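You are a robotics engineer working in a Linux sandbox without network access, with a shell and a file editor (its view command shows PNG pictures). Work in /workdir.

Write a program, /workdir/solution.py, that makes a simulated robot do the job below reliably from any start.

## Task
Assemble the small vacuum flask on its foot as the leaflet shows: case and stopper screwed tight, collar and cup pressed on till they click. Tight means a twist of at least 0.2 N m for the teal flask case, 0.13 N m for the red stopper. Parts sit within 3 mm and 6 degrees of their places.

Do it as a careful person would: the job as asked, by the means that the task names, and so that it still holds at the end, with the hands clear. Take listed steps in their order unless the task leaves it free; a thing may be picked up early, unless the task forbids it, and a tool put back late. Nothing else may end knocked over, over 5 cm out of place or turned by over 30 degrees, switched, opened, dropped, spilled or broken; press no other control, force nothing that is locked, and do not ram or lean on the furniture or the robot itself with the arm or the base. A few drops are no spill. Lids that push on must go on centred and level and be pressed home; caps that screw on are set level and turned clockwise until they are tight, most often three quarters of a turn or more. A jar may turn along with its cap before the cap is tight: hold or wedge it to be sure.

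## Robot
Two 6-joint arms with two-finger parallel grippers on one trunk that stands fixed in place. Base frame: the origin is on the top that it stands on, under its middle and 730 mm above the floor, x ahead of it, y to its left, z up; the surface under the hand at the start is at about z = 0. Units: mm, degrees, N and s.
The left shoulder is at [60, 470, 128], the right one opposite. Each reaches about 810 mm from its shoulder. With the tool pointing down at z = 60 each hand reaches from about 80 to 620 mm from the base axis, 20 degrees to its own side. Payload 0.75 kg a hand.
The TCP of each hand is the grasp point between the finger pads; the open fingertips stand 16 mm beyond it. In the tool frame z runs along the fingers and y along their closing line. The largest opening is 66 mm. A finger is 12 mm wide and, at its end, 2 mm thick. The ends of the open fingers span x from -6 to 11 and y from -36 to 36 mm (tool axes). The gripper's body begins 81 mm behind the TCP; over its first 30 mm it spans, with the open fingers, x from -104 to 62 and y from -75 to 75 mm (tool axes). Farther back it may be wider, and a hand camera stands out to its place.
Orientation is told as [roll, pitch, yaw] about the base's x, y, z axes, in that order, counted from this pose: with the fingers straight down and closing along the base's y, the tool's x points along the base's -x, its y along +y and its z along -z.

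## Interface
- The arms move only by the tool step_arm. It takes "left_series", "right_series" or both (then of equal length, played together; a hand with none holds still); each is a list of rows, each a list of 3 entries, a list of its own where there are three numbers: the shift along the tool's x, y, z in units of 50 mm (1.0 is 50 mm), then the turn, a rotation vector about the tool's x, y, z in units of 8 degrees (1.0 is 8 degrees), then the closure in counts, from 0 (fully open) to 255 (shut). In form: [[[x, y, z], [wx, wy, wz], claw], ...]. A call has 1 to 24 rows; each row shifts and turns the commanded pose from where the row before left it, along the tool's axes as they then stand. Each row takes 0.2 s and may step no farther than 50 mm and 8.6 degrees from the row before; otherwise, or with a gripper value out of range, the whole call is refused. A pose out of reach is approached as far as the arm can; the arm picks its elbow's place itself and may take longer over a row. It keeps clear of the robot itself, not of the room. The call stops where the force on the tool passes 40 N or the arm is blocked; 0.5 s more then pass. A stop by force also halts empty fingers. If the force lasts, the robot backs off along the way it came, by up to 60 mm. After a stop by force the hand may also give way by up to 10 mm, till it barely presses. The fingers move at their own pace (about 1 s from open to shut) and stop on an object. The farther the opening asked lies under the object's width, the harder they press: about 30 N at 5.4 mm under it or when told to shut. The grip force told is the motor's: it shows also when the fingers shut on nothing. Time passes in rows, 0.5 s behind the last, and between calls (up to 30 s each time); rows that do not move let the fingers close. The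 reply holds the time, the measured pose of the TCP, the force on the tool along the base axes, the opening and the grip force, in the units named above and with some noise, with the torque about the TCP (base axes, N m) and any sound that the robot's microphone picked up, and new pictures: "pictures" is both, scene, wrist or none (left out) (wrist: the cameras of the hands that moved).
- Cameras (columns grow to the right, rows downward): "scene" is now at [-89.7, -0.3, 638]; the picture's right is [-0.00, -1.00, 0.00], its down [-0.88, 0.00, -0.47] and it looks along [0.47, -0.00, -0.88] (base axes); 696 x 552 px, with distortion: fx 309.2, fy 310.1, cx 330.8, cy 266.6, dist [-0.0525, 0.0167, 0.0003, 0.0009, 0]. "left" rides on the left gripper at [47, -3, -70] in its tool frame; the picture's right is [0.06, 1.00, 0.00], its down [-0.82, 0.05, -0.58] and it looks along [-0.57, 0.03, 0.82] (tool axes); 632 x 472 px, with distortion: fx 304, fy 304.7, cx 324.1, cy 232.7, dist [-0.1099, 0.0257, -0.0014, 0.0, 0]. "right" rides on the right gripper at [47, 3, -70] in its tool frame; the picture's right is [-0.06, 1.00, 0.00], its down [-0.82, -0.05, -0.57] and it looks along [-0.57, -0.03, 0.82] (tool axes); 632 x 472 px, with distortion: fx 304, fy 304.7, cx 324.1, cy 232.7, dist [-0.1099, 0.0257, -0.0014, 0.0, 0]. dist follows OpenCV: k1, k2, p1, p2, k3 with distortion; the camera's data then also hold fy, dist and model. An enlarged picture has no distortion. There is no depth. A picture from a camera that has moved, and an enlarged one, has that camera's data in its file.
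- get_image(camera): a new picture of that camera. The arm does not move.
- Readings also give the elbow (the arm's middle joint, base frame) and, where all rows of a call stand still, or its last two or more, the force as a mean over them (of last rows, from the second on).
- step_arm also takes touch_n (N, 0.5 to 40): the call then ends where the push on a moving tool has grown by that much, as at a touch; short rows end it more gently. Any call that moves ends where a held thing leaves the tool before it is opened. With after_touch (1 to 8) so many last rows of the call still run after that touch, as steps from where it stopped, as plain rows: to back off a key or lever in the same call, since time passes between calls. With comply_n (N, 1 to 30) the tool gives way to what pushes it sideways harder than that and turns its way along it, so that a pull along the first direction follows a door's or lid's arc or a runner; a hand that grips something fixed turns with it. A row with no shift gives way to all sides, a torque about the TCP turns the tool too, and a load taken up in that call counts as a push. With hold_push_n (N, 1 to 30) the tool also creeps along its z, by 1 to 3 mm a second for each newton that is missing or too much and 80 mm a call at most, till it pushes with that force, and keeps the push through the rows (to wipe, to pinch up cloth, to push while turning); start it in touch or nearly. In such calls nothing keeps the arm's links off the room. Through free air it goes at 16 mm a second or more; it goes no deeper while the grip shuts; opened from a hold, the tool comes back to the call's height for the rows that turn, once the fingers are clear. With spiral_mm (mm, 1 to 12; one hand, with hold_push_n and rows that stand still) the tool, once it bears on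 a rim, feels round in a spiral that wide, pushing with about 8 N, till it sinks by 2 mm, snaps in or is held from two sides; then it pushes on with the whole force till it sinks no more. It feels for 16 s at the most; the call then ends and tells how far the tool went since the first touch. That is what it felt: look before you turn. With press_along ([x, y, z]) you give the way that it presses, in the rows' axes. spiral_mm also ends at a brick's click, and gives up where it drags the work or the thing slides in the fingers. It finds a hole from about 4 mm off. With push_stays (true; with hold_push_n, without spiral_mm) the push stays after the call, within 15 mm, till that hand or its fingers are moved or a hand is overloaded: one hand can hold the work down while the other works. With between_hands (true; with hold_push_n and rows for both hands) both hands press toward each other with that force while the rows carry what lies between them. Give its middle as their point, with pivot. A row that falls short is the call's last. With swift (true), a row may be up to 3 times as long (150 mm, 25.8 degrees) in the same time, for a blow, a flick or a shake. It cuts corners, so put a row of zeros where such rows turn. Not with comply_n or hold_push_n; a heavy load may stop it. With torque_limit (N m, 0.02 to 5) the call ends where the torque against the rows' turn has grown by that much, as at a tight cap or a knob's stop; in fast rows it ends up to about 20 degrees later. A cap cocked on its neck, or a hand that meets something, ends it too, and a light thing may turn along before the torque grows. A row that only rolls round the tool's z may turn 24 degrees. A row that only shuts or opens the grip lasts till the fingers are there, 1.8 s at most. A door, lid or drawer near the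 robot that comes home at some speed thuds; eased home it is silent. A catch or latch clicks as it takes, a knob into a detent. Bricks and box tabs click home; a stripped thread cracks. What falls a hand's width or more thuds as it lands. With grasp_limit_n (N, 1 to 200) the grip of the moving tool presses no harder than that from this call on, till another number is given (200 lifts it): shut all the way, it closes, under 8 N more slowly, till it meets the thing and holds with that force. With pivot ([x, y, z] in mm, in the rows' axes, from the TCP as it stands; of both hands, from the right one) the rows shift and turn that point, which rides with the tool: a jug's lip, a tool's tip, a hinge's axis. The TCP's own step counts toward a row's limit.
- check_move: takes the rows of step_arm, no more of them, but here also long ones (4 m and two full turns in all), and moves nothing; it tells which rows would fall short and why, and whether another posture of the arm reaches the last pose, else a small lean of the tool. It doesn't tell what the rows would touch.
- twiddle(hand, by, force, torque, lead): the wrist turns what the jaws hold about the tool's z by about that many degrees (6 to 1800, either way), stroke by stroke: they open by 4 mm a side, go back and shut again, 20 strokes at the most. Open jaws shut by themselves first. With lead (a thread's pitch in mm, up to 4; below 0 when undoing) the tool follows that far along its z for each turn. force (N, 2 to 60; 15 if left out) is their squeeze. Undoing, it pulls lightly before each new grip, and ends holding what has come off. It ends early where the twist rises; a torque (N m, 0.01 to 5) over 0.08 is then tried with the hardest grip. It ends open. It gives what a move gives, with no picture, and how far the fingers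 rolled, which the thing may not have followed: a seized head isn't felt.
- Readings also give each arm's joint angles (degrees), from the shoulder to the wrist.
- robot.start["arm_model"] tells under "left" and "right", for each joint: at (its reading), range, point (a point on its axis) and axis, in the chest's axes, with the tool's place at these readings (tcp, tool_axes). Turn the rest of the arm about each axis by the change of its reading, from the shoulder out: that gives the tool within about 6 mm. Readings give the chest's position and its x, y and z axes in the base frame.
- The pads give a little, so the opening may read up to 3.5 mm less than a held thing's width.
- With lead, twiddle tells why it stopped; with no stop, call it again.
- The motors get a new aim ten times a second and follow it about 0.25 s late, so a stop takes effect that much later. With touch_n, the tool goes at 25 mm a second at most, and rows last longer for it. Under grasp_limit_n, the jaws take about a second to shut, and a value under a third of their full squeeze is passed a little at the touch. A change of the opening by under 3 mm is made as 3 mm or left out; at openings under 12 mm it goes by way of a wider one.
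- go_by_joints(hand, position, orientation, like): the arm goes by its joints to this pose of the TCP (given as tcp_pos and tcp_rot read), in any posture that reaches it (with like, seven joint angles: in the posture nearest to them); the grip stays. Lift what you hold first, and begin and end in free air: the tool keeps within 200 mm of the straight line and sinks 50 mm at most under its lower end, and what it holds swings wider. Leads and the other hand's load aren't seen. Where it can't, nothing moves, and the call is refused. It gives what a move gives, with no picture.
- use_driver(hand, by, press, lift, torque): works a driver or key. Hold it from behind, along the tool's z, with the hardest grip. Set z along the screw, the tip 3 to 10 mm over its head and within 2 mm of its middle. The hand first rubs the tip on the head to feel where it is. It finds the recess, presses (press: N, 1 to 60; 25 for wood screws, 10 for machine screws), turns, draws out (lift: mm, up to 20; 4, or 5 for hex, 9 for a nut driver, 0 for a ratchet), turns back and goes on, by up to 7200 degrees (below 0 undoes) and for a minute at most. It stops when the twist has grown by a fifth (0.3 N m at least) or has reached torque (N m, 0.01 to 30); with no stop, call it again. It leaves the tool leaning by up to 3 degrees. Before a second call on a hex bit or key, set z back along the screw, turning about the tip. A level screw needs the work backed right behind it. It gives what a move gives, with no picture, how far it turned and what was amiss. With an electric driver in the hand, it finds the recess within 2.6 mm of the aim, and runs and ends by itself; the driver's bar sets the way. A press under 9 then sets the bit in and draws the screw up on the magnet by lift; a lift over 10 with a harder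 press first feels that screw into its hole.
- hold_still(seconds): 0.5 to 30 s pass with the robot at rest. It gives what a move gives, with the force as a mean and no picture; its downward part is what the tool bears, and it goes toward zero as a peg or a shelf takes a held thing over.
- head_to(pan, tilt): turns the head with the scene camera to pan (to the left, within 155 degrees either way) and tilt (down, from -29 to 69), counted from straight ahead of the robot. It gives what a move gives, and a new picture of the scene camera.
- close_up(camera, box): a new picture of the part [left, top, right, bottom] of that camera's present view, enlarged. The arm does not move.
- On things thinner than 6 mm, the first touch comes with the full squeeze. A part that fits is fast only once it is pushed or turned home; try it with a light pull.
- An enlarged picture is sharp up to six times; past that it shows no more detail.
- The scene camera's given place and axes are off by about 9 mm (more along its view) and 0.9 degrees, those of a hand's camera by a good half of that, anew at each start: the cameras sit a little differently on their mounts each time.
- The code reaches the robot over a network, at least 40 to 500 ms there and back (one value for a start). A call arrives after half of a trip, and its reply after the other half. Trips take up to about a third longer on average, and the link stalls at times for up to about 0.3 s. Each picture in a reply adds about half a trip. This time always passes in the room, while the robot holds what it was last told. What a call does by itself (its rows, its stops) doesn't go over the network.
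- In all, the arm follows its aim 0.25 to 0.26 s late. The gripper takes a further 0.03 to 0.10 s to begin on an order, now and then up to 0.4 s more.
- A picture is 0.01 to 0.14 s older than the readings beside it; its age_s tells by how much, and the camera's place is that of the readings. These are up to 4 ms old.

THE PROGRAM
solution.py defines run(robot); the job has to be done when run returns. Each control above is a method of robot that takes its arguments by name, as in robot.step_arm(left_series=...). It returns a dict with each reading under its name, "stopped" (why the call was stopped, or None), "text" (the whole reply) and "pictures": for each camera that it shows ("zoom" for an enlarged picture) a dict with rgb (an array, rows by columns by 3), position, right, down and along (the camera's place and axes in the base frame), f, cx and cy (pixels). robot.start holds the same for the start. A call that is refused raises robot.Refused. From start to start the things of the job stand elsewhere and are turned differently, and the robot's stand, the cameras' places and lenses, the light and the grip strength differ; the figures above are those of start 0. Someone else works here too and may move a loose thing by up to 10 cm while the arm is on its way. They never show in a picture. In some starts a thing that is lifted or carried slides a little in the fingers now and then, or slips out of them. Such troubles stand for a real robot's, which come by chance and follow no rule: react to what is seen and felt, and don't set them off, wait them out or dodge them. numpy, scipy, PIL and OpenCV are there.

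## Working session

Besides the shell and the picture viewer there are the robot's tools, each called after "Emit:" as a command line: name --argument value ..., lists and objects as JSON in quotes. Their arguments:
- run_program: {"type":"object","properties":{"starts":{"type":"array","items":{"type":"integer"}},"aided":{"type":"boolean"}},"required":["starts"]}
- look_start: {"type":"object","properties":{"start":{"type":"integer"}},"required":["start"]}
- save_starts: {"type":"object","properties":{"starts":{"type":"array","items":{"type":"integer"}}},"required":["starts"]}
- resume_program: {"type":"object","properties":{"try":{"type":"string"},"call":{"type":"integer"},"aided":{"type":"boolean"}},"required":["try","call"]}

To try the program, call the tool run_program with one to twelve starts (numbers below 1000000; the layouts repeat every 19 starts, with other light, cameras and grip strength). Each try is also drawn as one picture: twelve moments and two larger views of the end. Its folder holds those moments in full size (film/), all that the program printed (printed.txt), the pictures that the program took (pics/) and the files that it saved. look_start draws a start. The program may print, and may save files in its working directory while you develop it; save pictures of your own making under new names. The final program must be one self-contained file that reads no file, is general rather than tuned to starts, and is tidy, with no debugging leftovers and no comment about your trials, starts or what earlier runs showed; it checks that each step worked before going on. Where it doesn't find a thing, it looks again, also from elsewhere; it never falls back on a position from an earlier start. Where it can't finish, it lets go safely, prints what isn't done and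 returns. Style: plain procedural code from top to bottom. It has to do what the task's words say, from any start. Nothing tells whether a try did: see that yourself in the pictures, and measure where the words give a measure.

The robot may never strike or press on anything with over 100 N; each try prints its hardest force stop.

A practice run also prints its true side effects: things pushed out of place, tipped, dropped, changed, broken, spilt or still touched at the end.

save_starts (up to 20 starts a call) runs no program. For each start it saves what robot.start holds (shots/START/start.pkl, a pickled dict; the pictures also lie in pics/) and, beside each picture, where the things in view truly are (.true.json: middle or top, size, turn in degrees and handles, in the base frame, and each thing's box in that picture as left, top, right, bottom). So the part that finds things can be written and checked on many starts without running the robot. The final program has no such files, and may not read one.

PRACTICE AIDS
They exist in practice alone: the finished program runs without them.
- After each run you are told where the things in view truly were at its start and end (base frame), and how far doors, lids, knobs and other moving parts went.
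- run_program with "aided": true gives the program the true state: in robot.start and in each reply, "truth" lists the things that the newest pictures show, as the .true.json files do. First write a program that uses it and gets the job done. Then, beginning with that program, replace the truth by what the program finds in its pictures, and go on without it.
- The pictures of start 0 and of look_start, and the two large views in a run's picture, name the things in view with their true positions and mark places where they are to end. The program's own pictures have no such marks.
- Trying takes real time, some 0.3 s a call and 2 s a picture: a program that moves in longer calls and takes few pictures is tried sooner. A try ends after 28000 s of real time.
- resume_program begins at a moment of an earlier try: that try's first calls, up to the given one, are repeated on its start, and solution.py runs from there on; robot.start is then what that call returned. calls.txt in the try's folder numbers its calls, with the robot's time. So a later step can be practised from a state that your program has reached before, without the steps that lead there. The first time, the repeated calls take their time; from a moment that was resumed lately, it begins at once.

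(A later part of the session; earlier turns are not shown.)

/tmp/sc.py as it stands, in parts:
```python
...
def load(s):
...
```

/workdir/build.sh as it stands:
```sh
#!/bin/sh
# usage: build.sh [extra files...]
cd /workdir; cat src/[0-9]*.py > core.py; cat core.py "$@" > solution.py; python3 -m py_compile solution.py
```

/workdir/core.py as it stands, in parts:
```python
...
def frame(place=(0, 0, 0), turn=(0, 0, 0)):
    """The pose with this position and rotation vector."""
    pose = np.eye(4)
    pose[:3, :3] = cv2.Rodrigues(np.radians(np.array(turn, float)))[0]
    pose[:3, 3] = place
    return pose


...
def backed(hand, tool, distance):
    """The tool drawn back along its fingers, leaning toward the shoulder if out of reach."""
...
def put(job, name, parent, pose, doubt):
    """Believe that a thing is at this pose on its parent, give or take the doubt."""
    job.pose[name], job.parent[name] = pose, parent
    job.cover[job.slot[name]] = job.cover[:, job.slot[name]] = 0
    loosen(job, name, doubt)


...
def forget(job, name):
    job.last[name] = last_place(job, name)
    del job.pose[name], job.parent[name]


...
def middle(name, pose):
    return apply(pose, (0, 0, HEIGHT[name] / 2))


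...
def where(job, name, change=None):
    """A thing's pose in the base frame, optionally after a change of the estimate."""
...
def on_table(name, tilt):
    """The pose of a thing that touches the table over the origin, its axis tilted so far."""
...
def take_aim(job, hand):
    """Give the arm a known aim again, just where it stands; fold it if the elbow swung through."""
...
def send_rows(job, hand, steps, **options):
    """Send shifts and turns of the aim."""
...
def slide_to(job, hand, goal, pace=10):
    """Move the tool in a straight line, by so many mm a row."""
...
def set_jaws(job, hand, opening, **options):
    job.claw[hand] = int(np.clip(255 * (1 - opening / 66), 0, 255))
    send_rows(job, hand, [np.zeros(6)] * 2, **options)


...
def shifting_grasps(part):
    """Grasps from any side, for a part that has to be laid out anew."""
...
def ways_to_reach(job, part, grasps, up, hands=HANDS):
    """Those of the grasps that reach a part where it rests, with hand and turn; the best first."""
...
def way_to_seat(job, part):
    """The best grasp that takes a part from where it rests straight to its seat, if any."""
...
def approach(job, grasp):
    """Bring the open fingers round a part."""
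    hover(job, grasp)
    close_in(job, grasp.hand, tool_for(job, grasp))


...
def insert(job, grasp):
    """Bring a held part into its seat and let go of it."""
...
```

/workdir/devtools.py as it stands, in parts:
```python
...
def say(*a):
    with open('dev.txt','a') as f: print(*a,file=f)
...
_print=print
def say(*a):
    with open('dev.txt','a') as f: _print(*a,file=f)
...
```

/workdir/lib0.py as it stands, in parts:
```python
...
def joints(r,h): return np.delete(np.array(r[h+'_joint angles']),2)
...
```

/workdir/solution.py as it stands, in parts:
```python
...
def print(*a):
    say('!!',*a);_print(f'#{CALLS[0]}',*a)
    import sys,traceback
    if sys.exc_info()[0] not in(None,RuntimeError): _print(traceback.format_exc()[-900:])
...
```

```bash
cd /workdir && head -19 runs/072_start116/printed.txt | sed "s/('collar', -71.0), //"; head -20 runs/073_start116/printed.txt | sed "s/, ('foot.*//"; ./build.sh
```

```text
case 1 0 j6 1.0 Tz 0.04 [('case', -90.0), ('foot', -92.0)]
case 1 1 j6 0.8 Tz 0.19 [('case', -90.0), ('foot', -92.0)]
case 1 2 j6 0.6 Tz 0.32 [('case', -91.0), ('foot', -92.0)]
case 1 3 j6 0.1 Tz 0.39 [('case', -91.0), ('foot', -92.0)]
case 1 4 j6 -0.7 Tz 0.38 [('case', -92.0), ('foot', -92.0)]
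case 1 5 j6 -1.5 Tz 0.38 [('case', -93.0), ('foot', -92.0)]
case 1 6 j6 -2.0 Tz 0.4 [('case', -93.0), ('foot', -92.0)]
case 1 7 j6 -2.9 Tz 0.35 [('case', -94.0), ('foot', -92.0)]
case 1 8 j6 -3.1 Tz 0.48 [('case', -94.0), ('foot', -92.0)]
case -1 0 j6 -3.2 Tz 0.39 [('case', -94.0), ('foot', -92.0)]
case -1 1 j6 -3.1 Tz 0.24 [('case', -94.0), ('foot', -92.0)]
case -1 2 j6 -2.8 Tz 0.1 [('case', -94.0), ('foot', -92.0)]
case -1 3 j6 -2.7 Tz 0.07 [('case', -94.0), ('foot', -92.0)]
case -1 4 j6 -2.0 Tz -0.02 [('case', -93.0), ('foot', -91.0)]
case -1 5 j6 -1.1 Tz -0.01 [('case', -92.0), ('foot', -90.0)]
case -1 6 j6 -0.6 Tz 0.02 [('case', -92.0), ('foot', -90.0)]
case -1 7 j6 0.3 Tz 0.0 [('case', -91.0), ('foot', -89.0)]
case -1 8 j6 0.8 Tz -0.04 [('case', -90.0), ('foot', -89.0)]
case -1 9 j6 1.3 Tz -0.13 [('case', -90.0), ('foot', -88.0)]
stopper 1 0 j6 1.5 Tz 0.11 [('stopper', 99.0), ('collar', -135.0)
stopper 1 1 j6 1.1 Tz 0.18 [('stopper', 99.0), ('collar', -135.0)
stopper 1 2 j6 0.4 Tz 0.2 [('stopper', 98.0), ('collar', -135.0)
stopper 1 3 j6 -0.2 Tz 0.2 [('stopper', 97.0), ('collar', -136.0)
stopper 1 4 j6 -0.8 Tz 0.2 [('stopper', 97.0), ('collar', -136.0)
stopper 1 5 j6 -1.5 Tz 0.21 [('stopper', 96.0), ('collar', -136.0)
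stopper 1 6 j6 -2.5 Tz 0.22 [('stopper', 95.0), ('collar', -136.0)
stopper 1 7 j6 -3.2 Tz 0.16 [('stopper', 95.0), ('collar', -136.0)
stopper 1 8 j6 -3.7 Tz 0.22 [('stopper', 94.0), ('collar', -136.0)
stopper 1 9 j6 -4.2 Tz 0.25 [('stopper', 94.0), ('collar', -136.0)
stopper 1 10 j6 -5.1 Tz 0.24 [('stopper', 93.0), ('collar', -136.0)
stopper 1 11 j6 -5.9 Tz 0.26 [('stopper', 92.0), ('collar', -136.0)
stopper 1 12 j6 -6.3 Tz 0.26 [('stopper', 92.0), ('collar', -136.0)
stopper 1 13 j6 -7.3 Tz 0.24 [('stopper', 91.0), ('collar', -137.0)
stopper -1 0 j6 -7.3 Tz 0.17 [('stopper', 91.0), ('collar', -137.0)
stopper -1 1 j6 -7.3 Tz 0.03 [('stopper', 91.0), ('collar', -137.0)
stopper -1 2 j6 -7.0 Tz -0.23 [('stopper', 91.0), ('collar', -137.0)
stopper -1 3 j6 -6.6 Tz -0.26 [('stopper', 91.0), ('collar', -136.0)
stopper -1 4 j6 -5.8 Tz -0.24 [('stopper', 92.0), ('collar', -136.0)
stopper -1 5 j6 -5.5 Tz -0.23 [('stopper', 92.0), ('collar', -136.0)
```

```bash
cd /workdir && cat > dev/t6.py <<'E'
def probe(job,grasp,squeeze,undo):
    h=grasp.hand;part=grasp.part
    def steps(sign,n,until=99):
        out=[];j0=job.joints[h][5]
        for k in range(n):
            send_rows(job,h,[np.array([0,0,0,0,0,.6*sign]),np.zeros(6),np.zeros(6)])
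            out.append((abs(job.joints[h][5]-j0),job.reply[h+'_torque'][2]))
            if out[-1][0]>until: break
        return np.array(out)
    approach(job,grasp)
    f1=steps(1,5)[2:,1].mean();f2=steps(-1,5)[2:,1].mean()
    set_jaws(job,h,0,grasp_limit_n=squeeze+6)
    a=steps(1,20,3 if undo else 7)
    say('PROBE',part,'free',round(f1,3),round(f2,3),'fwd',a.round(2).tolist())
    line=f'{part} free {f1:.2f} {f2:.2f} fwd '+' '.join(f'{t:.2f}' for t in a[-6:,1])
    if undo:
        b=steps(-1,20,5.5);say('PROBE back',b.round(2).tolist());line+=' back '+' '.join(f'{t:.2f}' for t in b[-6:,1])
    _print(line)
    take_aim(job,h);set_jaws(job,h,grasp.opening);slide_to(job,h,backed(h,where(job,h),45))
_screw=screw
def screw(job,grasp,squeeze,strokes,lowest=-np.inf):
    r=_screw(job,grasp,squeeze,strokes,lowest)
    if r and squeeze>=20:
        probe(job,grasp,squeeze,grasp.part=='stopper')
        if grasp.part=='stopper': raise SystemExit
    return r
_run=run
def run(robot):
    try: _run(robot)
    except SystemExit: pass
E
./build.sh devtools.py dev/t6.py
```

```text
(no output)
```

Emit:
run_program --starts '[117,118,120,121,124,125,126,127]' --aided true

```text
start 117: the program ran to its end; ended at 1092 s after 650 calls; force stops 0; side effects: fl collar is still touched; picture: runs/074_start117/film.png
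truly, at the start (base frame, mm): black liner cushion middle [441.0, 0.0, 10.0], turned 153.0 degrees; silvered glass liner middle [157.0, 26.0, 24.0], turned 130.0 degrees; orange shoulder ring middle [323.0, 281.0, 7.0], turned -17.0 degrees; white mouth seal middle [294.0, 174.0, 6.0], turned -106.0 degrees; teal flask case middle [326.0, -214.0, 24.0], turned -159.0 degrees; cream pouring collar middle [200.0, 219.0, 11.0], turned 97.0 degrees; red stopper middle [448.0, -101.0, 15.0], turned -56.0 degrees; cream cup middle [174.0, -213.0, 29.0], turned 31.0 degrees; flask foot middle [300.0, 30.0, 16.0], turned -90.0 degrees; flask leaflet middle [595.0, -4.0, 133.0], turned -90.0 degrees
truly, at the end (base frame, mm): teal flask case middle [300.0, 42.0, 105.0], turned -92.0 degrees; cream pouring collar middle [300.0, 31.0, 193.0], turned 57.0 degrees; red stopper middle [300.0, 31.0, 203.0], turned -77.0 degrees; cream cup middle [174.0, -213.0, 29.0], turned 31.0 degrees; flask foot middle [300.0, 30.0, 16.0], turned -89.0 degrees; flask leaflet middle [595.0, -4.0, 133.0], turned -90.0 degrees
case free 0.00 -0.01 fwd 0.35 0.39 0.40 0.41 0.39 0.46
stopper free 0.03 -0.00 fwd 0.27 0.35 0.40 0.33 0.32 0.33 back -0.24 -0.25 -0.24 -0.28 -0.27 -0.25

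start 118: the program ran to its end; ended at 1016 s after 608 calls; force stops 0; side effects: fl collar is still touched; picture: runs/074_start118/film.png
truly, at the start (base frame, mm): black liner cushion middle [241.0, -145.0, 10.0], turned 88.0 degrees; silvered glass liner middle [391.0, 288.0, 24.0], turned -127.0 degrees; orange shoulder ring middle [281.0, -32.0, 7.0], turned -81.0 degrees; white mouth seal middle [201.0, 391.0, 6.0], turned -88.0 degrees; teal flask case middle [107.0, -135.0, 24.0], turned -36.0 degrees; cream pouring collar middle [360.0, -44.0, 11.0], turned 59.0 degrees; red stopper middle [414.0, 73.0, 15.0], turned -51.0 degrees; cream cup middle [335.0, -280.0, 29.0], turned 68.0 degrees; flask foot middle [250.0, 80.0, 16.0], turned -90.0 degrees; flask leaflet middle [574.0, 80.0, 133.0], turned -90.0 degrees
truly, at the end (base frame, mm): teal flask case middle [251.0, 92.0, 105.0], turned -93.0 degrees; cream pouring collar middle [250.0, 80.0, 193.0], turned -7.0 degrees; red stopper middle [250.0, 81.0, 203.0], turned -137.0 degrees; cream cup middle [335.0, -280.0, 29.0], turned 68.0 degrees; flask foot middle [250.0, 80.0, 15.0], turned -92.0 degrees; flask leaflet middle [574.0, 80.0, 133.0], turned -90.0 degrees
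case free -0.02 -0.02 fwd 0.40 0.39 0.41 0.44 0.45 0.45
stopper free 0.01 -0.03 fwd 0.26 0.21 0.35 0.29 0.36 0.34 back -0.25 -0.22 -0.28 -0.23 -0.24 -0.27

start 120: the program ran to its end; ended at 1097 s after 608 calls; force stops 0; side effects: fl collar is still touched; picture: runs/074_start120/film.png
truly, at the start (base frame, mm): black liner cushion middle [161.0, 31.0, 10.0], turned -119.0 degrees; silvered glass liner middle [383.0, 282.0, 24.0], turned -74.0 degrees; orange shoulder ring middle [449.0, 80.0, 7.0], turned 98.0 degrees; white mouth seal middle [209.0, 133.0, 6.0], turned -146.0 degrees; teal flask case middle [443.0, -162.0, 24.0], turned -166.0 degrees; cream pouring collar middle [129.0, 101.0, 11.0], turned -7.0 degrees; red stopper middle [192.0, -141.0, 15.0], turned 27.0 degrees; cream cup middle [212.0, -241.0, 29.0], turned -19.0 degrees; flask foot middle [300.0, 30.0, 16.0], turned -90.0 degrees; flask leaflet middle [624.0, 30.0, 133.0], turned -90.0 degrees
truly, at the end (base frame, mm): teal flask case middle [301.0, 42.0, 105.0], turned -93.0 degrees; cream pouring collar middle [300.0, 31.0, 193.0], turned 36.0 degrees; red stopper middle [300.0, 31.0, 203.0], turned -69.0 degrees; cream cup middle [212.0, -241.0, 29.0], turned -19.0 degrees; flask foot middle [300.0, 30.0, 16.0], turned -92.0 degrees; flask leaflet middle [624.0, 30.0, 133.0], turned -90.0 degrees
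case free 0.03 0.00 fwd 0.37 0.39 0.35 0.35 0.31 0.36
stopper free -0.02 -0.00 fwd 0.21 0.26 0.25 0.25 0.29 0.30 back -0.27 -0.25 -0.26 -0.25 -0.25 -0.29

start 121: the program ran to its end; ended at 999 s after 633 calls; force stops 0; side effects: fl collar is still touched; picture: runs/074_start121/film.png
truly, at the start (base frame, mm): black liner cushion middle [165.0, -90.0, 10.0], turned -92.0 degrees; silvered glass liner middle [230.0, 159.0, 24.0], turned 121.0 degrees; orange shoulder ring middle [362.0, 373.0, 7.0], turned -160.0 degrees; white mouth seal middle [413.0, 268.0, 6.0], turned -89.0 degrees; teal flask case middle [350.0, -78.0, 24.0], turned 111.0 degrees; cream pouring collar middle [446.0, 68.0, 11.0], turned 93.0 degrees; red stopper middle [194.0, -257.0, 15.0], turned -67.0 degrees; cream cup middle [310.0, -170.0, 29.0], turned 175.0 degrees; flask foot middle [300.0, 30.0, 16.0], turned -90.0 degrees; flask leaflet middle [607.0, -6.0, 133.0], turned -85.0 degrees
truly, at the end (base frame, mm): teal flask case middle [299.0, 41.0, 105.0], turned -89.0 degrees; cream pouring collar middle [299.0, 29.0, 193.0], turned 73.0 degrees; red stopper middle [299.0, 29.0, 203.0], turned 177.0 degrees; cream cup middle [310.0, -170.0, 29.0], turned 175.0 degrees; flask foot middle [300.0, 30.0, 16.0], turned -89.0 degrees; flask leaflet middle [607.0, -6.0, 133.0], turned -85.0 degrees
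case free 0.00 0.00 fwd 0.39 0.40 0.45 0.50 0.51 0.52
stopper free 0.01 -0.02 fwd 0.37 0.18 0.24 0.27 0.28 0.32 back -0.22 -0.21 -0.23 -0.26 -0.27 -0.27

start 124: the program ran to its end; ended at 998 s after 629 calls; force stops 0; side effects: fl collar is still touched; picture: runs/074_start124/film.png
truly, at the start (base frame, mm): black liner cushion middle [395.0, -142.0, 10.0], turned -42.0 degrees; silvered glass liner middle [215.0, 184.0, 24.0], turned 86.0 degrees; orange shoulder ring middle [384.0, 121.0, 7.0], turned -108.0 degrees; white mouth seal middle [122.0, -61.0, 6.0], turned -114.0 degrees; teal flask case middle [210.0, -276.0, 24.0], turned 112.0 degrees; cream pouring collar middle [373.0, -230.0, 11.0], turned 108.0 degrees; red stopper middle [118.0, -142.0, 15.0], turned 114.0 degrees; cream cup middle [362.0, -53.0, 29.0], turned -139.0 degrees; flask foot middle [250.0, -70.0, 16.0], turned -90.0 degrees; flask leaflet middle [562.0, -112.0, 133.0], turned -90.0 degrees
truly, at the end (base frame, mm): teal flask case middle [251.0, -58.0, 105.0], turned -93.0 degrees; cream pouring collar middle [250.0, -69.0, 193.0], turned 70.0 degrees; red stopper middle [250.0, -69.0, 203.0], turned -10.0 degrees; cream cup middle [362.0, -53.0, 29.0], turned -139.0 degrees; flask foot middle [250.0, -70.0, 15.0], turned -92.0 degrees; flask leaflet middle [562.0, -112.0, 133.0], turned -90.0 degrees
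case free -0.01 -0.02 fwd 0.40 0.39 0.43 0.44 0.50 0.48
stopper free 0.01 0.00 fwd 0.28 0.24 0.30 0.39 0.38 0.40 back -0.26 -0.21 -0.26 -0.29 -0.23 -0.29

start 125: the program ran to its end; ended at 1020 s after 602 calls; force stops 0; side effects: fl collar is still touched; picture: runs/074_start125/film.png
truly, at the start (base frame, mm): black liner cushion middle [438.0, 195.0, 10.0], turned -3.0 degrees; silvered glass liner middle [301.0, 190.0, 24.0], turned -32.0 degrees; orange shoulder ring middle [190.0, 195.0, 7.0], turned 155.0 degrees; white mouth seal middle [411.0, -57.0, 6.0], turned -137.0 degrees; teal flask case middle [391.0, -193.0, 24.0], turned -180.0 degrees; cream pouring collar middle [428.0, 66.0, 11.0], turned 49.0 degrees; red stopper middle [261.0, -100.0, 15.0], turned -53.0 degrees; cream cup middle [139.0, 43.0, 29.0], turned -112.0 degrees; flask foot middle [300.0, 30.0, 16.0], turned -90.0 degrees; flask leaflet middle [624.0, 30.0, 133.0], turned -90.0 degrees
truly, at the end (base frame, mm): teal flask case middle [300.0, 42.0, 105.0], turned -92.0 degrees; cream pouring collar middle [300.0, 30.0, 193.0], turned 86.0 degrees; red stopper middle [300.0, 30.0, 203.0], turned -77.0 degrees; cream cup middle [139.0, 43.0, 29.0], turned -112.0 degrees; flask foot middle [300.0, 30.0, 15.0], turned -92.0 degrees; flask leaflet middle [624.0, 30.0, 133.0], turned -90.0 degrees
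case free -0.02 -0.01 fwd 0.40 0.45 0.47 0.52 0.56 0.60
stopper free 0.01 -0.01 fwd 0.26 0.19 0.25 0.29 0.34 0.30 back -0.28 -0.24 -0.27 -0.24 -0.24 -0.26

start 126: the program ran to its end; ended at 1153 s after 604 calls; force stops 0; side effects: fl collar is still touched; picture: runs/074_start126/film.png
truly, at the start (base frame, mm): black liner cushion middle [137.0, 228.0, 10.0], turned 5.0 degrees; silvered glass liner middle [347.0, -49.0, 24.0], turned -83.0 degrees; orange shoulder ring middle [217.0, 306.0, 7.0], turned -24.0 degrees; white mouth seal middle [355.0, 207.0, 6.0], turned 86.0 degrees; teal flask case middle [145.0, -93.0, 24.0], turned 49.0 degrees; cream pouring collar middle [94.0, 124.0, 11.0], turned 23.0 degrees; red stopper middle [260.0, -287.0, 15.0], turned 125.0 degrees; cream cup middle [121.0, -232.0, 29.0], turned -12.0 degrees; flask leaflet middle [524.0, 30.0, 133.0], turned -90.0 degrees; flask foot middle [200.0, 30.0, 16.0], turned -90.0 degrees
truly, at the end (base frame, mm): teal flask case middle [201.0, 42.0, 105.0], turned -93.0 degrees; cream pouring collar middle [200.0, 30.0, 193.0], turned 26.0 degrees; red stopper middle [200.0, 30.0, 203.0], turned 59.0 degrees; cream cup middle [121.0, -232.0, 29.0], turned -12.0 degrees; flask foot middle [200.0, 30.0, 15.0], turned -92.0 degrees; flask leaflet middle [524.0, 30.0, 133.0], turned -90.0 degrees
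case free 0.02 0.00 fwd 0.72 0.61 0.61 0.60 0.54 0.54
stopper free -0.01 -0.01 fwd 0.26 0.26 0.26 0.24 0.25 0.27 back -0.29 -0.29 -0.25 -0.25 -0.29 -0.26

start 127: the program ran to its end; ended at 1049 s after 621 calls; force stops 0; side effects: fl collar is still touched; picture: runs/074_start127/film.png
truly, at the start (base frame, mm): black liner cushion middle [201.0, 39.0, 10.0], turned -145.0 degrees; silvered glass liner middle [240.0, 175.0, 24.0], turned 40.0 degrees; orange shoulder ring middle [442.0, 157.0, 7.0], turned 101.0 degrees; white mouth seal middle [251.0, 305.0, 6.0], turned -87.0 degrees; teal flask case middle [391.0, -18.0, 25.0], turned -19.0 degrees; cream pouring collar middle [229.0, -116.0, 11.0], turned 6.0 degrees; red stopper middle [331.0, -137.0, 15.0], turned -84.0 degrees; cream cup middle [298.0, -249.0, 29.0], turned -23.0 degrees; flask foot middle [300.0, -20.0, 16.0], turned -90.0 degrees; flask leaflet middle [607.0, -92.0, 133.0], turned -95.0 degrees
truly, at the end (base frame, mm): teal flask case middle [301.0, -9.0, 105.0], turned -91.0 degrees; cream pouring collar middle [300.0, -21.0, 193.0], turned -60.0 degrees; red stopper middle [300.0, -21.0, 203.0], turned -100.0 degrees; cream cup middle [298.0, -249.0, 29.0], turned -23.0 degrees; flask foot middle [300.0, -20.0, 15.0], turned -91.0 degrees; flask leaflet middle [607.0, -92.0, 133.0], turned -95.0 degrees
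case free 0.01 0.01 fwd 0.47 0.58 0.59 0.65 0.65 0.56
stopper free 0.00 0.02 fwd 0.18 0.23 0.26 0.26 0.27 0.26 back -0.23 -0.26 -0.25 -0.22 -0.27 -0.28
```

```bash
cd /workdir && ./build.sh && cmp core.py solution.py && wc -l solution.py && awk 'length>100' solution.py; python3 -m pyflakes solution.py 2>&1 | head; grep -nE "open\(|pickle|truth|say\(|imwrite|TODO|debug|start [0-9]|run [0-9]" solution.py; python3 - <<'E'
import ast,re
s=open('/workdir/solution.py').read();t=ast.parse(s)
names=[n.name for n in t.body if isinstance(n,ast.FunctionDef)]+[x.id for n in t.body if isinstance(n,ast.Assign) for x in n.targets if isinstance(x,ast.Name)]
names+=[a.asname or a.name for n in t.body if isinstance(n,(ast.Import,ast.ImportFrom)) for a in n.names]
print('unused',[n for n in names if len(re.findall(r'\b'+n+r'\b',s))<2]); print('dups',{n for n in names if names.count(n)>1})
E
grep -n "print(" solution.py; grep -nE "^\s*#" solution.py | grep -v -- "-----" | cut -c1-125; rm -rf /tmp/src_074; cp -r src /tmp/src_074; md5sum solution.py
```

```text
2173 solution.py
python3.13: No module named pyflakes
unused []
dups set()
1624:        print(f"The {part} has left its place.")
1944:                print("The handle will not point the way that the leaflet shows.")
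2156:                print("The flask is assembled.")
2168:            print(f"Trouble: {trouble}.")
2173:    print("Not done: " + ", ".join(PARTS[len(job.done):]) + ".")
30:# Sections (radius, height) of the round things, counter-clockwise.
51:# The middle line of the case's handle. It is set down pointing to the left, less the little
52:# that the three turns of the thread fall short. When the case lies, the handle props it.
57:# The tilts at which a thing can rest on the table; at the first it is laid out.
62:# For each part: what it goes on, its height over the table when it is home, and how much
63:# higher it is when it rests there loosely and when the two first meet.
69:# The plate under the foot and its four clamps, as (low corner, high corner).
73:# The next workplace on the table, which is not ours to touch, as boxes from the foot.
128:# The camera's post with its socket, and the arms' sockets, as (one end, other end, radius).
137:# A finger's cross-sections (z, least x, most x, thickness), and the gripper's body as boxes.
143:# Midway between the fingertips.
146:# The joint ranges in use. They keep the elbows off the trunk and the room beside the table,
147:# and bent: an elbow that is stretched straight can swing through and jam at its stop.
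433:# The edges of an open finger that its camera sees, with y counted from the pad.
549:# The share of an outline that has to meet edges; what mirrors, glares or is dark shows fewer.
748:# Colours as ranges of log(red / green), log(blue / green) and log(green), less the table's.
763:# The corners of the leaflet on its prop, with a margin, from the middle of its lower edge.
881:        # Its sides mirror the table, and only a strip along its top shows as grey.
1158:        # Fingertips that rest on something would not close freely.
1320:# Where a part may be taken, best first: the height of the pads on it, the lowest that the
1321:# fingertips may reach, the width between the pads, and how far beside the axis they close.
1322:# The seal would squash, so it is taken by its wall.
1330:# The heights at which a part is taken across its whole width, just to shift it or turn it over.
1347:        # The more the finger inside it leans, the farther its tip is from the liner's rim.
1641:            # From the head, the two ends of the liner look much alike.
1833:        # Drawn straight back, a finger that brushed it or its handle would tip it.
1941:        # The finger inside the seal can meet the liner's rim before the seal is down.
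1985:# For the screwed parts: how deep the fingers reach down them, the jaws' opening, their
1986:# squeeze, and the twist (N m) to end at.
1988:# How many catches have to have clicked in when a part is done.
2038:        # The fingers creep down as they turn, and must be clear before the wrist unwinds.
3b17293bb2b9a2f0e59bdcf22d6c076b  solution.py
```

Emit:
run_program --starts '[128,129,130,131,132,133,134,135,136,137,138,139]'

```text
start 128: the program ran to its end; ended at 1339 s after 779 calls; force stops 0; side effects: none; picture: runs/075_start128/film.png
truly, at the start (base frame, mm): black liner cushion middle [204.0, 194.0, 10.0], turned 111.0 degrees; silvered glass liner middle [379.0, 279.0, 24.0], turned -127.0 degrees; orange shoulder ring middle [376.0, 141.0, 7.0], turned 163.0 degrees; white mouth seal middle [274.0, 366.0, 6.0], turned -103.0 degrees; teal flask case middle [397.0, 9.0, 24.0], turned -156.0 degrees; cream pouring collar middle [95.0, 147.0, 11.0], turned -8.0 degrees; red stopper middle [282.0, -140.0, 15.0], turned 10.0 degrees; cream cup middle [20.0, -106.0, 29.0], turned -156.0 degrees; flask foot middle [250.0, 80.0, 16.0], turned -90.0 degrees; flask leaflet middle [575.0, 62.0, 133.0], turned -91.0 degrees
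truly, at the end (base frame, mm): teal flask case middle [251.0, 92.0, 105.0], turned -94.0 degrees; cream cup middle [250.0, 80.0, 194.0], turned 132.0 degrees; burnt flower die middle [220.0, 690.0, 16.0], turned -90.0 degrees
Trouble: the liner is not where it was.
Trouble: the collar slipped out of the fingers.
Trouble: the stopper slipped out of the fingers.
Trouble: the stopper is not where it was.
The flask is assembled.

start 129: the program ran to its end; ended at 1085 s after 652 calls; force stops 0; side effects: none; picture: runs/075_start129/film.png
truly, at the start (base frame, mm): black liner cushion middle [342.0, 315.0, 10.0], turned 42.0 degrees; silvered glass liner middle [159.0, -27.0, 24.0], turned -139.0 degrees; orange shoulder ring middle [475.0, 181.0, 7.0], turned 105.0 degrees; white mouth seal middle [435.0, 32.0, 6.0], turned 125.0 degrees; teal flask case middle [413.0, -186.0, 24.0], turned 28.0 degrees; cream pouring collar middle [297.0, -305.0, 11.0], turned -61.0 degrees; red stopper middle [195.0, -139.0, 15.0], turned -94.0 degrees; cream cup middle [292.0, -164.0, 29.0], turned 118.0 degrees; flask foot middle [300.0, 30.0, 16.0], turned -90.0 degrees; flask leaflet middle [620.0, 46.0, 133.0], turned -90.0 degrees
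truly, at the end (base frame, mm): teal flask case middle [300.0, 42.0, 105.0], turned -90.0 degrees; cream cup middle [300.0, 30.0, 194.0], turned 128.0 degrees; burnt flower die middle [270.0, 640.0, 16.0], turned -90.0 degrees; silver foil guide middle [310.0, 820.0, 40.0], turned -90.0 degrees; black die frame middle [310.0, 820.0, 29.0], turned -90.0 degrees
Trouble: the cushion is not where it was.
The flask is assembled.

start 130: the program ran to its end; ended at 1143 s after 688 calls; force stops 0; side effects: none; picture: runs/075_start130/film.png
truly, at the start (base frame, mm): black liner cushion middle [179.0, -15.0, 10.0], turned 92.0 degrees; silvered glass liner middle [63.0, 121.0, 24.0], turned -115.0 degrees; orange shoulder ring middle [221.0, 293.0, 7.0], turned 73.0 degrees; white mouth seal middle [361.0, 315.0, 6.0], turned -137.0 degrees; teal flask case middle [369.0, -68.0, 24.0], turned 138.0 degrees; cream pouring collar middle [317.0, -234.0, 11.0], turned 53.0 degrees; red stopper middle [208.0, -104.0, 15.0], turned 133.0 degrees; cream cup middle [396.0, 121.0, 29.0], turned -7.0 degrees; flask foot middle [250.0, 80.0, 16.0], turned -90.0 degrees; flask leaflet middle [565.0, 97.0, 133.0], turned -90.0 degrees
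truly, at the end (base frame, mm): teal flask case middle [250.0, 92.0, 105.0], turned -92.0 degrees; cream cup middle [250.0, 80.0, 194.0], turned -10.0 degrees; burnt flower die middle [220.0, 690.0, 16.0], turned -90.0 degrees
Trouble: the case can't be brought to its seat as it is held.
The flask is assembled.

start 131: the program ran to its end; ended at 1271 s after 619 calls; force stops 0; side effects: none; picture: runs/075_start131/film.png
truly, at the start (base frame, mm): black liner cushion middle [416.0, 137.0, 10.0], turned -169.0 degrees; silvered glass liner middle [168.0, 223.0, 24.0], turned -179.0 degrees; orange shoulder ring middle [150.0, 71.0, 7.0], turned 149.0 degrees; white mouth seal middle [336.0, 35.0, 6.0], turned -4.0 degrees; teal flask case middle [370.0, -107.0, 24.0], turned -15.0 degrees; cream pouring collar middle [284.0, -294.0, 11.0], turned 155.0 degrees; red stopper middle [233.0, -200.0, 15.0], turned 87.0 degrees; cream cup middle [131.0, -52.0, 29.0], turned -11.0 degrees; flask foot middle [250.0, -20.0, 16.0], turned -90.0 degrees; flask leaflet middle [573.0, -22.0, 133.0], turned -89.0 degrees
truly, at the end (base frame, mm): teal flask case middle [250.0, -8.0, 105.0], turned -90.0 degrees; cream pouring collar middle [250.0, -20.0, 193.0], turned 154.0 degrees; red stopper middle [250.0, -20.0, 203.0], turned 69.0 degrees; cream cup middle [250.0, -20.0, 194.0], turned -2.0 degrees; burnt flower die middle [220.0, 590.0, 16.0], turned -90.0 degrees; silver foil guide middle [260.0, 770.0, 40.0], turned -90.0 degrees; new flower die middle [260.0, 770.0, 32.0], turned -90.0 degrees; black die frame middle [260.0, 770.0, 29.0], turned -90.0 degrees
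The flask is assembled.

start 132: the program ran to its end; ended at 1997 s after 879 calls; force stops 0; side effects: none; picture: runs/075_start132/film.png
truly, at the start (base frame, mm): black liner cushion middle [454.0, 178.0, 10.0], turned -127.0 degrees; silvered glass liner middle [242.0, 243.0, 24.0], turned -22.0 degrees; orange shoulder ring middle [187.0, 89.0, 7.0], turned -158.0 degrees; white mouth seal middle [319.0, 363.0, 6.0], turned 166.0 degrees; teal flask case middle [398.0, -166.0, 24.0], turned 97.0 degrees; cream pouring collar middle [106.0, -23.0, 11.0], turned -13.0 degrees; red stopper middle [256.0, -196.0, 15.0], turned 161.0 degrees; cream cup middle [137.0, -109.0, 29.0], turned -94.0 degrees; flask foot middle [300.0, 30.0, 16.0], turned -90.0 degrees; flask leaflet middle [615.0, 33.0, 133.0], turned -87.0 degrees
truly, at the end (base frame, mm): silvered glass liner middle [299.0, 29.0, 99.0], turned -33.0 degrees; white mouth seal middle [300.0, 30.0, 172.0], turned -146.0 degrees; teal flask case middle [300.0, 42.0, 105.0], turned -88.0 degrees; cream pouring collar middle [239.0, 39.0, 17.0], turned -18.0 degrees; red stopper middle [256.0, -196.0, 15.0], turned 161.0 degrees; cream cup middle [137.0, -109.0, 29.0], turned -94.0 degrees; burnt flower die middle [270.0, 640.0, 16.0], turned -90.0 degrees; silver foil guide middle [310.0, 820.0, 40.0], turned -90.0 degrees; new flower die middle [310.0, 820.0, 32.0], turned -90.0 degrees; black die frame middle [310.0, 820.0, 29.0], turned -90.0 degrees
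Trouble: the collar slipped out of the fingers.
Trouble: the collar can't be brought to its seat from how it lies.
Trouble: the collar can't be brought to its seat from how it lies.
Trouble: the collar can't be brought to its seat from how it lies.
Trouble: the collar is nowhere to be seen.
Trouble: the collar can't be brought to its seat from how it lies.
Trouble: the collar can't be brought to its seat from how it lies.
Trouble: the collar can't be brought to its seat from how it lies.
Trouble: the collar is nowhere to be seen.
Not done: collar, stopper, cup.

start 133: the program ran to its end; ended at 1074 s after 602 calls; force stops 0; side effects: none; picture: runs/075_start133/film.png
truly, at the start (base frame, mm): black liner cushion middle [226.0, 178.0, 10.0], turned -175.0 degrees; silvered glass liner middle [260.0, 303.0, 24.0], turned 67.0 degrees; orange shoulder ring middle [93.0, 129.0, 7.0], turned -72.0 degrees; white mouth seal middle [108.0, 38.0, 6.0], turned -49.0 degrees; teal flask case middle [379.0, -123.0, 24.0], turned -6.0 degrees; cream pouring collar middle [251.0, -195.0, 11.0], turned -10.0 degrees; red stopper middle [420.0, 24.0, 15.0], turned -72.0 degrees; cream cup middle [272.0, -320.0, 29.0], turned -162.0 degrees; flask foot middle [250.0, 30.0, 16.0], turned -90.0 degrees; flask leaflet middle [575.0, -8.0, 133.0], turned -89.0 degrees
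truly, at the end (base frame, mm): teal flask case middle [251.0, 42.0, 105.0], turned -93.0 degrees; cream cup middle [250.0, 30.0, 194.0], turned 150.0 degrees; burnt flower die middle [220.0, 640.0, 16.0], turned -90.0 degrees; black die frame middle [260.0, 820.0, 29.0], turned -90.0 degrees
Trouble: the ring is not where it was.
The flask is assembled.

start 134: the program ran to its end; ended at 1065 s after 617 calls; force stops 0; side effects: none; picture: runs/075_start134/film.png
truly, at the start (base frame, mm): black liner cushion middle [110.0, 10.0, 10.0], turned -40.0 degrees; silvered glass liner middle [177.0, -197.0, 24.0], turned 69.0 degrees; orange shoulder ring middle [405.0, 88.0, 7.0], turned -3.0 degrees; white mouth seal middle [275.0, 54.0, 6.0], turned 91.0 degrees; teal flask case middle [357.0, -205.0, 24.0], turned 160.0 degrees; cream pouring collar middle [220.0, 121.0, 11.0], turned -83.0 degrees; red stopper middle [121.0, -99.0, 15.0], turned 75.0 degrees; cream cup middle [199.0, -399.0, 29.0], turned -149.0 degrees; flask foot middle [250.0, -20.0, 16.0], turned -90.0 degrees; flask leaflet middle [574.0, -20.0, 133.0], turned -90.0 degrees
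truly, at the end (base frame, mm): teal flask case middle [251.0, -8.0, 105.0], turned -92.0 degrees; cream pouring collar middle [250.0, -20.0, 193.0], turned -105.0 degrees; red stopper middle [250.0, -20.0, 203.0], turned -8.0 degrees; cream cup middle [250.0, -20.0, 194.0], turned 123.0 degrees; burnt flower die middle [220.0, 590.0, 16.0], turned -90.0 degrees; silver foil guide middle [260.0, 770.0, 40.0], turned -90.0 degrees; new flower die middle [260.0, 770.0, 32.0], turned -90.0 degrees; black die frame middle [260.0, 770.0, 29.0], turned -90.0 degrees
Trouble: the ring is not where it was.
The flask is assembled.

start 135: the program ran to its end; ended at 1287 s after 733 calls; force stops 0; side effects: none; picture: runs/075_start135/film.png
truly, at the start (base frame, mm): black liner cushion middle [62.0, 321.0, 10.0], turned 40.0 degrees; silvered glass liner middle [9.0, 139.0, 24.0], turned -155.0 degrees; orange shoulder ring middle [241.0, 352.0, 7.0], turned 143.0 degrees; white mouth seal middle [378.0, 136.0, 6.0], turned -18.0 degrees; teal flask case middle [299.0, -254.0, 24.0], turned 91.0 degrees; cream pouring collar middle [310.0, 26.0, 11.0], turned -71.0 degrees; red stopper middle [225.0, -119.0, 15.0], turned 145.0 degrees; cream cup middle [48.0, -263.0, 29.0], turned 99.0 degrees; flask foot middle [200.0, 30.0, 16.0], turned -90.0 degrees; flask leaflet middle [524.0, 30.0, 133.0], turned -90.0 degrees
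truly, at the end (base frame, mm): teal flask case middle [201.0, 42.0, 105.0], turned -93.0 degrees; cream cup middle [200.0, 30.0, 194.0], turned 97.0 degrees; burnt flower die middle [170.0, 640.0, 16.0], turned -90.0 degrees; silver foil guide middle [210.0, 820.0, 40.0], turned -90.0 degrees; black die frame middle [210.0, 820.0, 29.0], turned -90.0 degrees
Trouble: the liner is not where it was.
Trouble: the cup slipped out of the fingers.
The flask is assembled.

start 136: the program ran to its end; ended at 975 s after 593 calls; force stops 0; side effects: none; picture: runs/075_start136/film.png
truly, at the start (base frame, mm): black liner cushion middle [441.0, 0.0, 10.0], turned 153.0 degrees; silvered glass liner middle [157.0, 26.0, 24.0], turned 130.0 degrees; orange shoulder ring middle [323.0, 281.0, 7.0], turned -17.0 degrees; white mouth seal middle [294.0, 174.0, 6.0], turned -106.0 degrees; teal flask case middle [326.0, -213.0, 24.0], turned -159.0 degrees; cream pouring collar middle [200.0, 219.0, 11.0], turned 97.0 degrees; red stopper middle [448.0, -101.0, 15.0], turned -56.0 degrees; cream cup middle [174.0, -213.0, 29.0], turned 31.0 degrees; flask foot middle [300.0, 30.0, 16.0], turned -90.0 degrees; flask leaflet middle [595.0, -4.0, 133.0], turned -90.0 degrees
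truly, at the end (base frame, mm): teal flask case middle [300.0, 42.0, 105.0], turned -89.0 degrees; cream cup middle [300.0, 30.0, 194.0], turned -40.0 degrees; burnt flower die middle [270.0, 640.0, 16.0], turned -90.0 degrees; silver foil guide middle [310.0, 820.0, 40.0], turned -90.0 degrees; black die frame middle [310.0, 820.0, 29.0], turned -90.0 degrees
The flask is assembled.

start 137: the program ran to its end; ended at 1141 s after 617 calls; force stops 0; side effects: none; picture: runs/075_start137/film.png
truly, at the start (base frame, mm): black liner cushion middle [241.0, -145.0, 10.0], turned 88.0 degrees; silvered glass liner middle [391.0, 288.0, 24.0], turned -127.0 degrees; orange shoulder ring middle [281.0, -32.0, 7.0], turned -81.0 degrees; white mouth seal middle [201.0, 391.0, 6.0], turned -88.0 degrees; teal flask case middle [107.0, -135.0, 24.0], turned -36.0 degrees; cream pouring collar middle [360.0, -44.0, 11.0], turned 59.0 degrees; red stopper middle [414.0, 73.0, 15.0], turned -51.0 degrees; cream cup middle [335.0, -280.0, 29.0], turned 68.0 degrees; flask foot middle [250.0, 80.0, 16.0], turned -90.0 degrees; flask leaflet middle [574.0, 80.0, 133.0], turned -90.0 degrees
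truly, at the end (base frame, mm): teal flask case middle [250.0, 92.0, 105.0], turned -90.0 degrees; cream cup middle [250.0, 80.0, 194.0], turned 33.0 degrees; burnt flower die middle [220.0, 690.0, 16.0], turned -90.0 degrees
The flask is assembled.

start 138: the program ran to its end; ended at 1236 s after 627 calls; force stops 0; side effects: none; picture: runs/075_start138/film.png
truly, at the start (base frame, mm): black liner cushion middle [256.0, 46.0, 10.0], turned 38.0 degrees; silvered glass liner middle [442.0, -145.0, 24.0], turned -32.0 degrees; orange shoulder ring middle [193.0, -39.0, 7.0], turned 72.0 degrees; white mouth seal middle [465.0, 63.0, 6.0], turned 116.0 degrees; teal flask case middle [387.0, -471.0, 24.0], turned 74.0 degrees; cream pouring collar middle [155.0, -300.0, 11.0], turned -68.0 degrees; red stopper middle [399.0, -2.0, 15.0], turned -15.0 degrees; cream cup middle [322.0, -206.0, 29.0], turned 7.0 degrees; flask foot middle [300.0, -70.0, 16.0], turned -90.0 degrees; flask leaflet middle [623.0, -55.0, 133.0], turned -90.0 degrees
truly, at the end (base frame, mm): teal flask case middle [300.0, -58.0, 105.0], turned -88.0 degrees; cream pouring collar middle [300.0, -70.0, 193.0], turned 114.0 degrees; red stopper middle [300.0, -70.0, 203.0], turned -60.0 degrees; cream cup middle [300.0, -70.0, 194.0], turned 10.0 degrees; burnt flower die middle [270.0, 540.0, 16.0], turned -90.0 degrees; silver foil guide middle [310.0, 720.0, 40.0], turned -90.0 degrees; black die frame middle [310.0, 720.0, 29.0], turned -90.0 degrees
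The flask is assembled.

start 139: the program ran to its end; ended at 1186 s after 661 calls; force stops 0; side effects: none; picture: runs/075_start139/film.png
truly, at the start (base frame, mm): black liner cushion middle [161.0, 31.0, 10.0], turned -119.0 degrees; silvered glass liner middle [383.0, 282.0, 24.0], turned -74.0 degrees; orange shoulder ring middle [449.0, 80.0, 7.0], turned 98.0 degrees; white mouth seal middle [209.0, 133.0, 6.0], turned -146.0 degrees; teal flask case middle [443.0, -162.0, 24.0], turned -166.0 degrees; cream pouring collar middle [129.0, 101.0, 11.0], turned -7.0 degrees; red stopper middle [192.0, -141.0, 15.0], turned 27.0 degrees; cream cup middle [212.0, -241.0, 29.0], turned -19.0 degrees; flask foot middle [300.0, 30.0, 16.0], turned -90.0 degrees; flask leaflet middle [624.0, 30.0, 133.0], turned -90.0 degrees
truly, at the end (base frame, mm): teal flask case middle [300.0, 42.0, 105.0], turned -90.0 degrees; cream cup middle [300.0, 30.0, 194.0], turned -103.0 degrees; burnt flower die middle [270.0, 640.0, 16.0], turned -90.0 degrees; silver foil guide middle [310.0, 820.0, 40.0], turned -90.0 degrees; new flower die middle [310.0, 820.0, 32.0], turned -90.0 degrees; black die frame middle [310.0, 820.0, 29.0], turned -90.0 degrees
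The flask is assembled.
```

View /workdir/runs/075_start132/film.png

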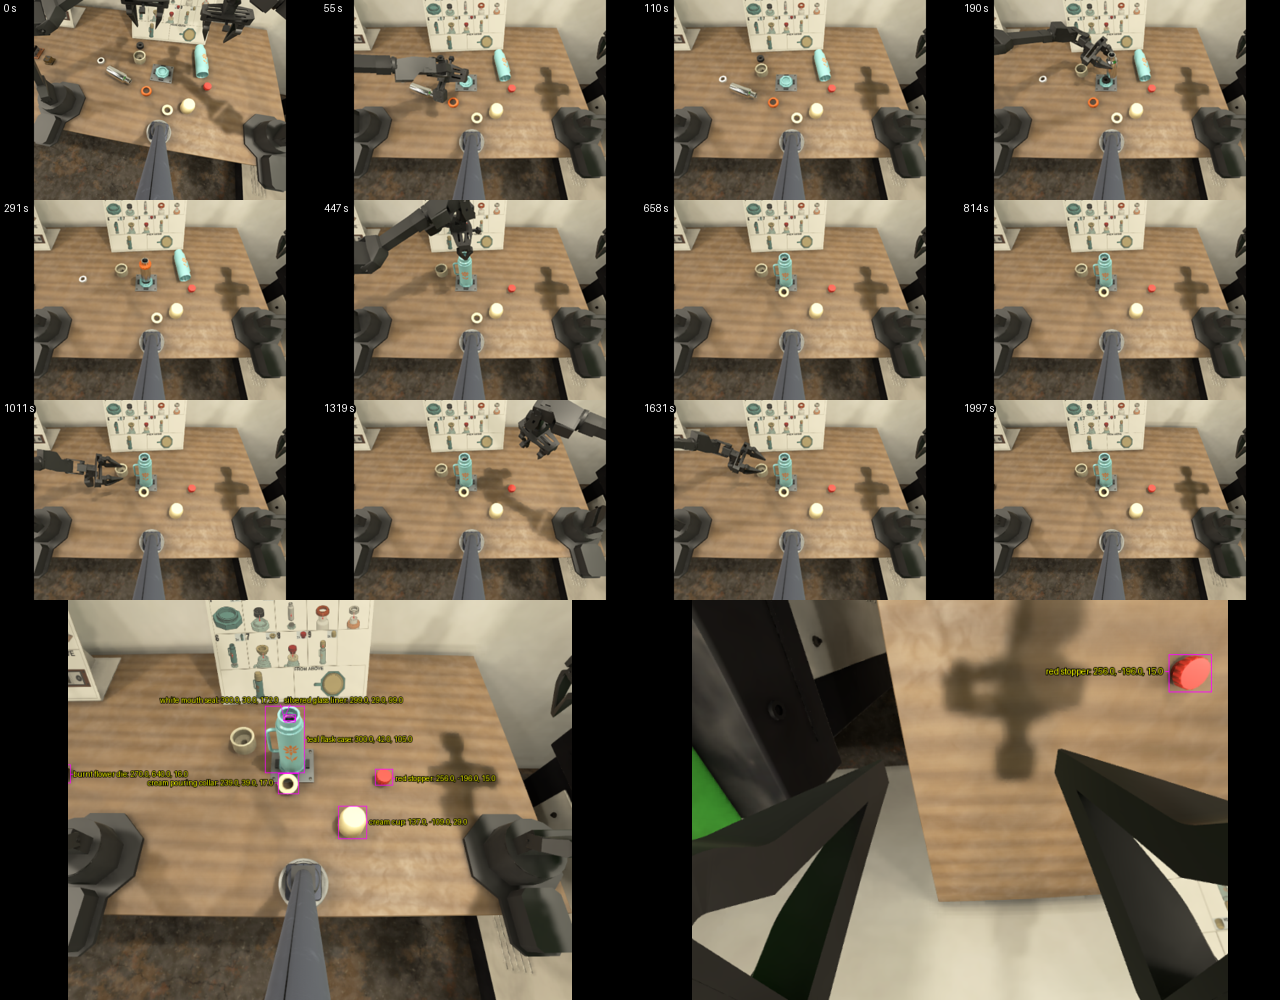

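```bash
cd /workdir && cp solution.py /tmp/solution_075.py; ls runs/075_start132 runs/075_start132/film; ls runs/075_start132/pics | grep -v json | tail -70 | tr '\n' ' '; awk 'NR>1{d=$2-p; if(d>12) print $0, "gap", d} {p=$2}' runs/075_start132/calls.txt | tail -40
```

```text
runs/075_start132:
calls.txt
film
film.png
pics
printed.txt
solution.py

runs/075_start132/film:
00_0s.png
01_55s.png
02_110s.png
03_190s.png
04_291s.png
05_447s.png
06_658s.png
07_814s.png
08_1011s.png
09_1319s.png
10_1631s.png
11_1997s.png
711_zoom.png 712_zoom.png 713_zoom.png 716_right.png 721_left.png 725_right.png 729_left.png 733_left.png 737_right.png 741_right.png 747_left.png 752_right.png 756_left.png 758_zoom.png 759_zoom.png 760_zoom.png 761_zoom.png 765_right.png 770_right.png 776_left.png 781_right.png 785_left.png 787_zoom.png 788_zoom.png 789_zoom.png 790_zoom.png 793_left.png 794_left.png 796_left.png 799_left.png 801_left.png 804_left.png 808_left.png 812_right.png 813_right.png 815_right.png 818_right.png 820_right.png 823_right.png 825_right.png 830_right.png 833_zoom.png 834_zoom.png 835_zoom.png 836_zoom.png 840_right.png 847_right.png 853_left.png 858_right.png 862_left.png 866_right.png 870_right.png 874_left.png 879_right.png 883_right.png 887_right.png 891_left.png 895_left.png 899_right.png 903_left.png 907_right.png 911_left.png 915_right.png 920_left.png 925_right.png 930_left.png 934_right.png 938_left.png 942_left.png 946_left.png 
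```

```bash
cd /workdir && ls runs/070_start117 | grep state | tr '\n' ' '; sed -n '/^3[3-9][0-9] /p;/^4[0-4][0-9] /p' runs/075_start132/calls.txt | awk '$4!="step_arm"{printf "%s:%s:%s ", $1,$2,$4}'; echo; ls runs/075_start132/pics | grep png | awk -F_ '$1>350 && $1<420' | tr '\n' ' '; cat > /tmp/near.py <<'E'
import sys,glob,pickle,time
sys.path.insert(0,'/workdir')
from core import *
np.set_printoptions(precision=1,suppress=True)
for f in sorted(glob.glob('runs/070_start117/state*.pkl')):
    st=pickle.load(open(f,'rb'))
    if st['done'][-1:]==['case']: break
job=SimpleNamespace(**st,robot=None,reply=None);foot=where(job,'foot')[:3,3];print(f,foot)
for tilt,head in((0,0),(57.7,170),(85,170),(57.7,90),(180,0)):
    put(job,'collar',None,frame(foot*[1,1,0]+[-61,9,0],(0,0,head))@on_table('collar',tilt),np.zeros(6))
    t=time.time();a=way_to_seat(job,'collar');w=ways_to_reach(job,'collar',shifting_grasps('collar'),35)
    print(tilt,head,middle('collar',where(job,'collar')),a and (a.hand,a.tilt),len(w),w and (w[0].hand,w[0].tilt,round(w[0].cost,1)),round(time.time()-t,1))
E
python3 /tmp/near.py
```

```text
state009.pkl state084.pkl state136.pkl state183.pkl state223.pkl state357.pkl state413.pkl state557.pkl state620.pkl 334:561.7:go_by_joints 340:571.8:close_up 341:571.9:close_up 342:572.1:close_up 343:572.2:close_up 364:604.1:go_by_joints 366:608.9:close_up 367:609.1:close_up 368:609.2:close_up 369:609.4:close_up 390:672.2:close_up 391:672.3:close_up 392:672.5:close_up 393:672.6:close_up 446:827.9:close_up 447:828.1:close_up 448:828.2:close_up 449:828.4:close_up 
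354_left.png 369_left.png 383_left.png 385_zoom.png 386_zoom.png 387_zoom.png 388_zoom.png 392_left.png 394_left.png 404_left.png 406_left.png 412_zoom.png 413_zoom.png 414_zoom.png 415_zoom.png 418_left.png runs/070_start117/state357.pkl [299.8  32.   -0.1]
0 0 [238.8  41.   10.5] None 0 [] 7.8
57.7 170 [238.8  41.   19.2] None 0 [] 3.8
85 170 [238.8  41.   23.5] None 0 [] 3.5
57.7 90 [238.8  41.   19.2] None 0 [] 5.1
180 0 [238.8  41.   10.5] None 0 [] 7.3
```

```bash
cd /workdir && cat > /tmp/near.py <<'E'
import sys,glob,pickle,time
sys.path.insert(0,'/workdir')
from core import *
from multiprocessing import Pool
st=pickle.load(open('runs/070_start117/state357.pkl','rb'))
job=SimpleNamespace(**st,robot=None,reply=None);foot=where(job,'foot')[:3,3]
for n in('stopper','cup'): forget(job,n)
def one(a):
    h,r=a
    put(job,'collar',None,frame(foot*[1,1,0]+[r*np.cos(np.radians(h)),r*np.sin(np.radians(h)),0])@on_table('collar',0),np.zeros(6))
    if way_to_seat(job,'collar'): return 'S'
    return 't' if ways_to_reach(job,'collar',shifting_grasps('collar'),35) else '-'
H=range(0,360,45);R=(62,75,90,110,130)
with Pool(2) as p: out=p.map(one,list(product(H,R)))
print(R)
for i,h in enumerate(H): print(h,*out[i*5:i*5+5])
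E
time python3 /tmp/near.py
```

```text
(62, 75, 90, 110, 130)
0 t S S S S
45 S S S S S
90 S S S S S
135 S S S S S
180 - - S S S
225 S S S S S
270 S S S S S
315 S S S S S
real	0m32.629s
user	1m2.054s
sys	0m0.109s
```

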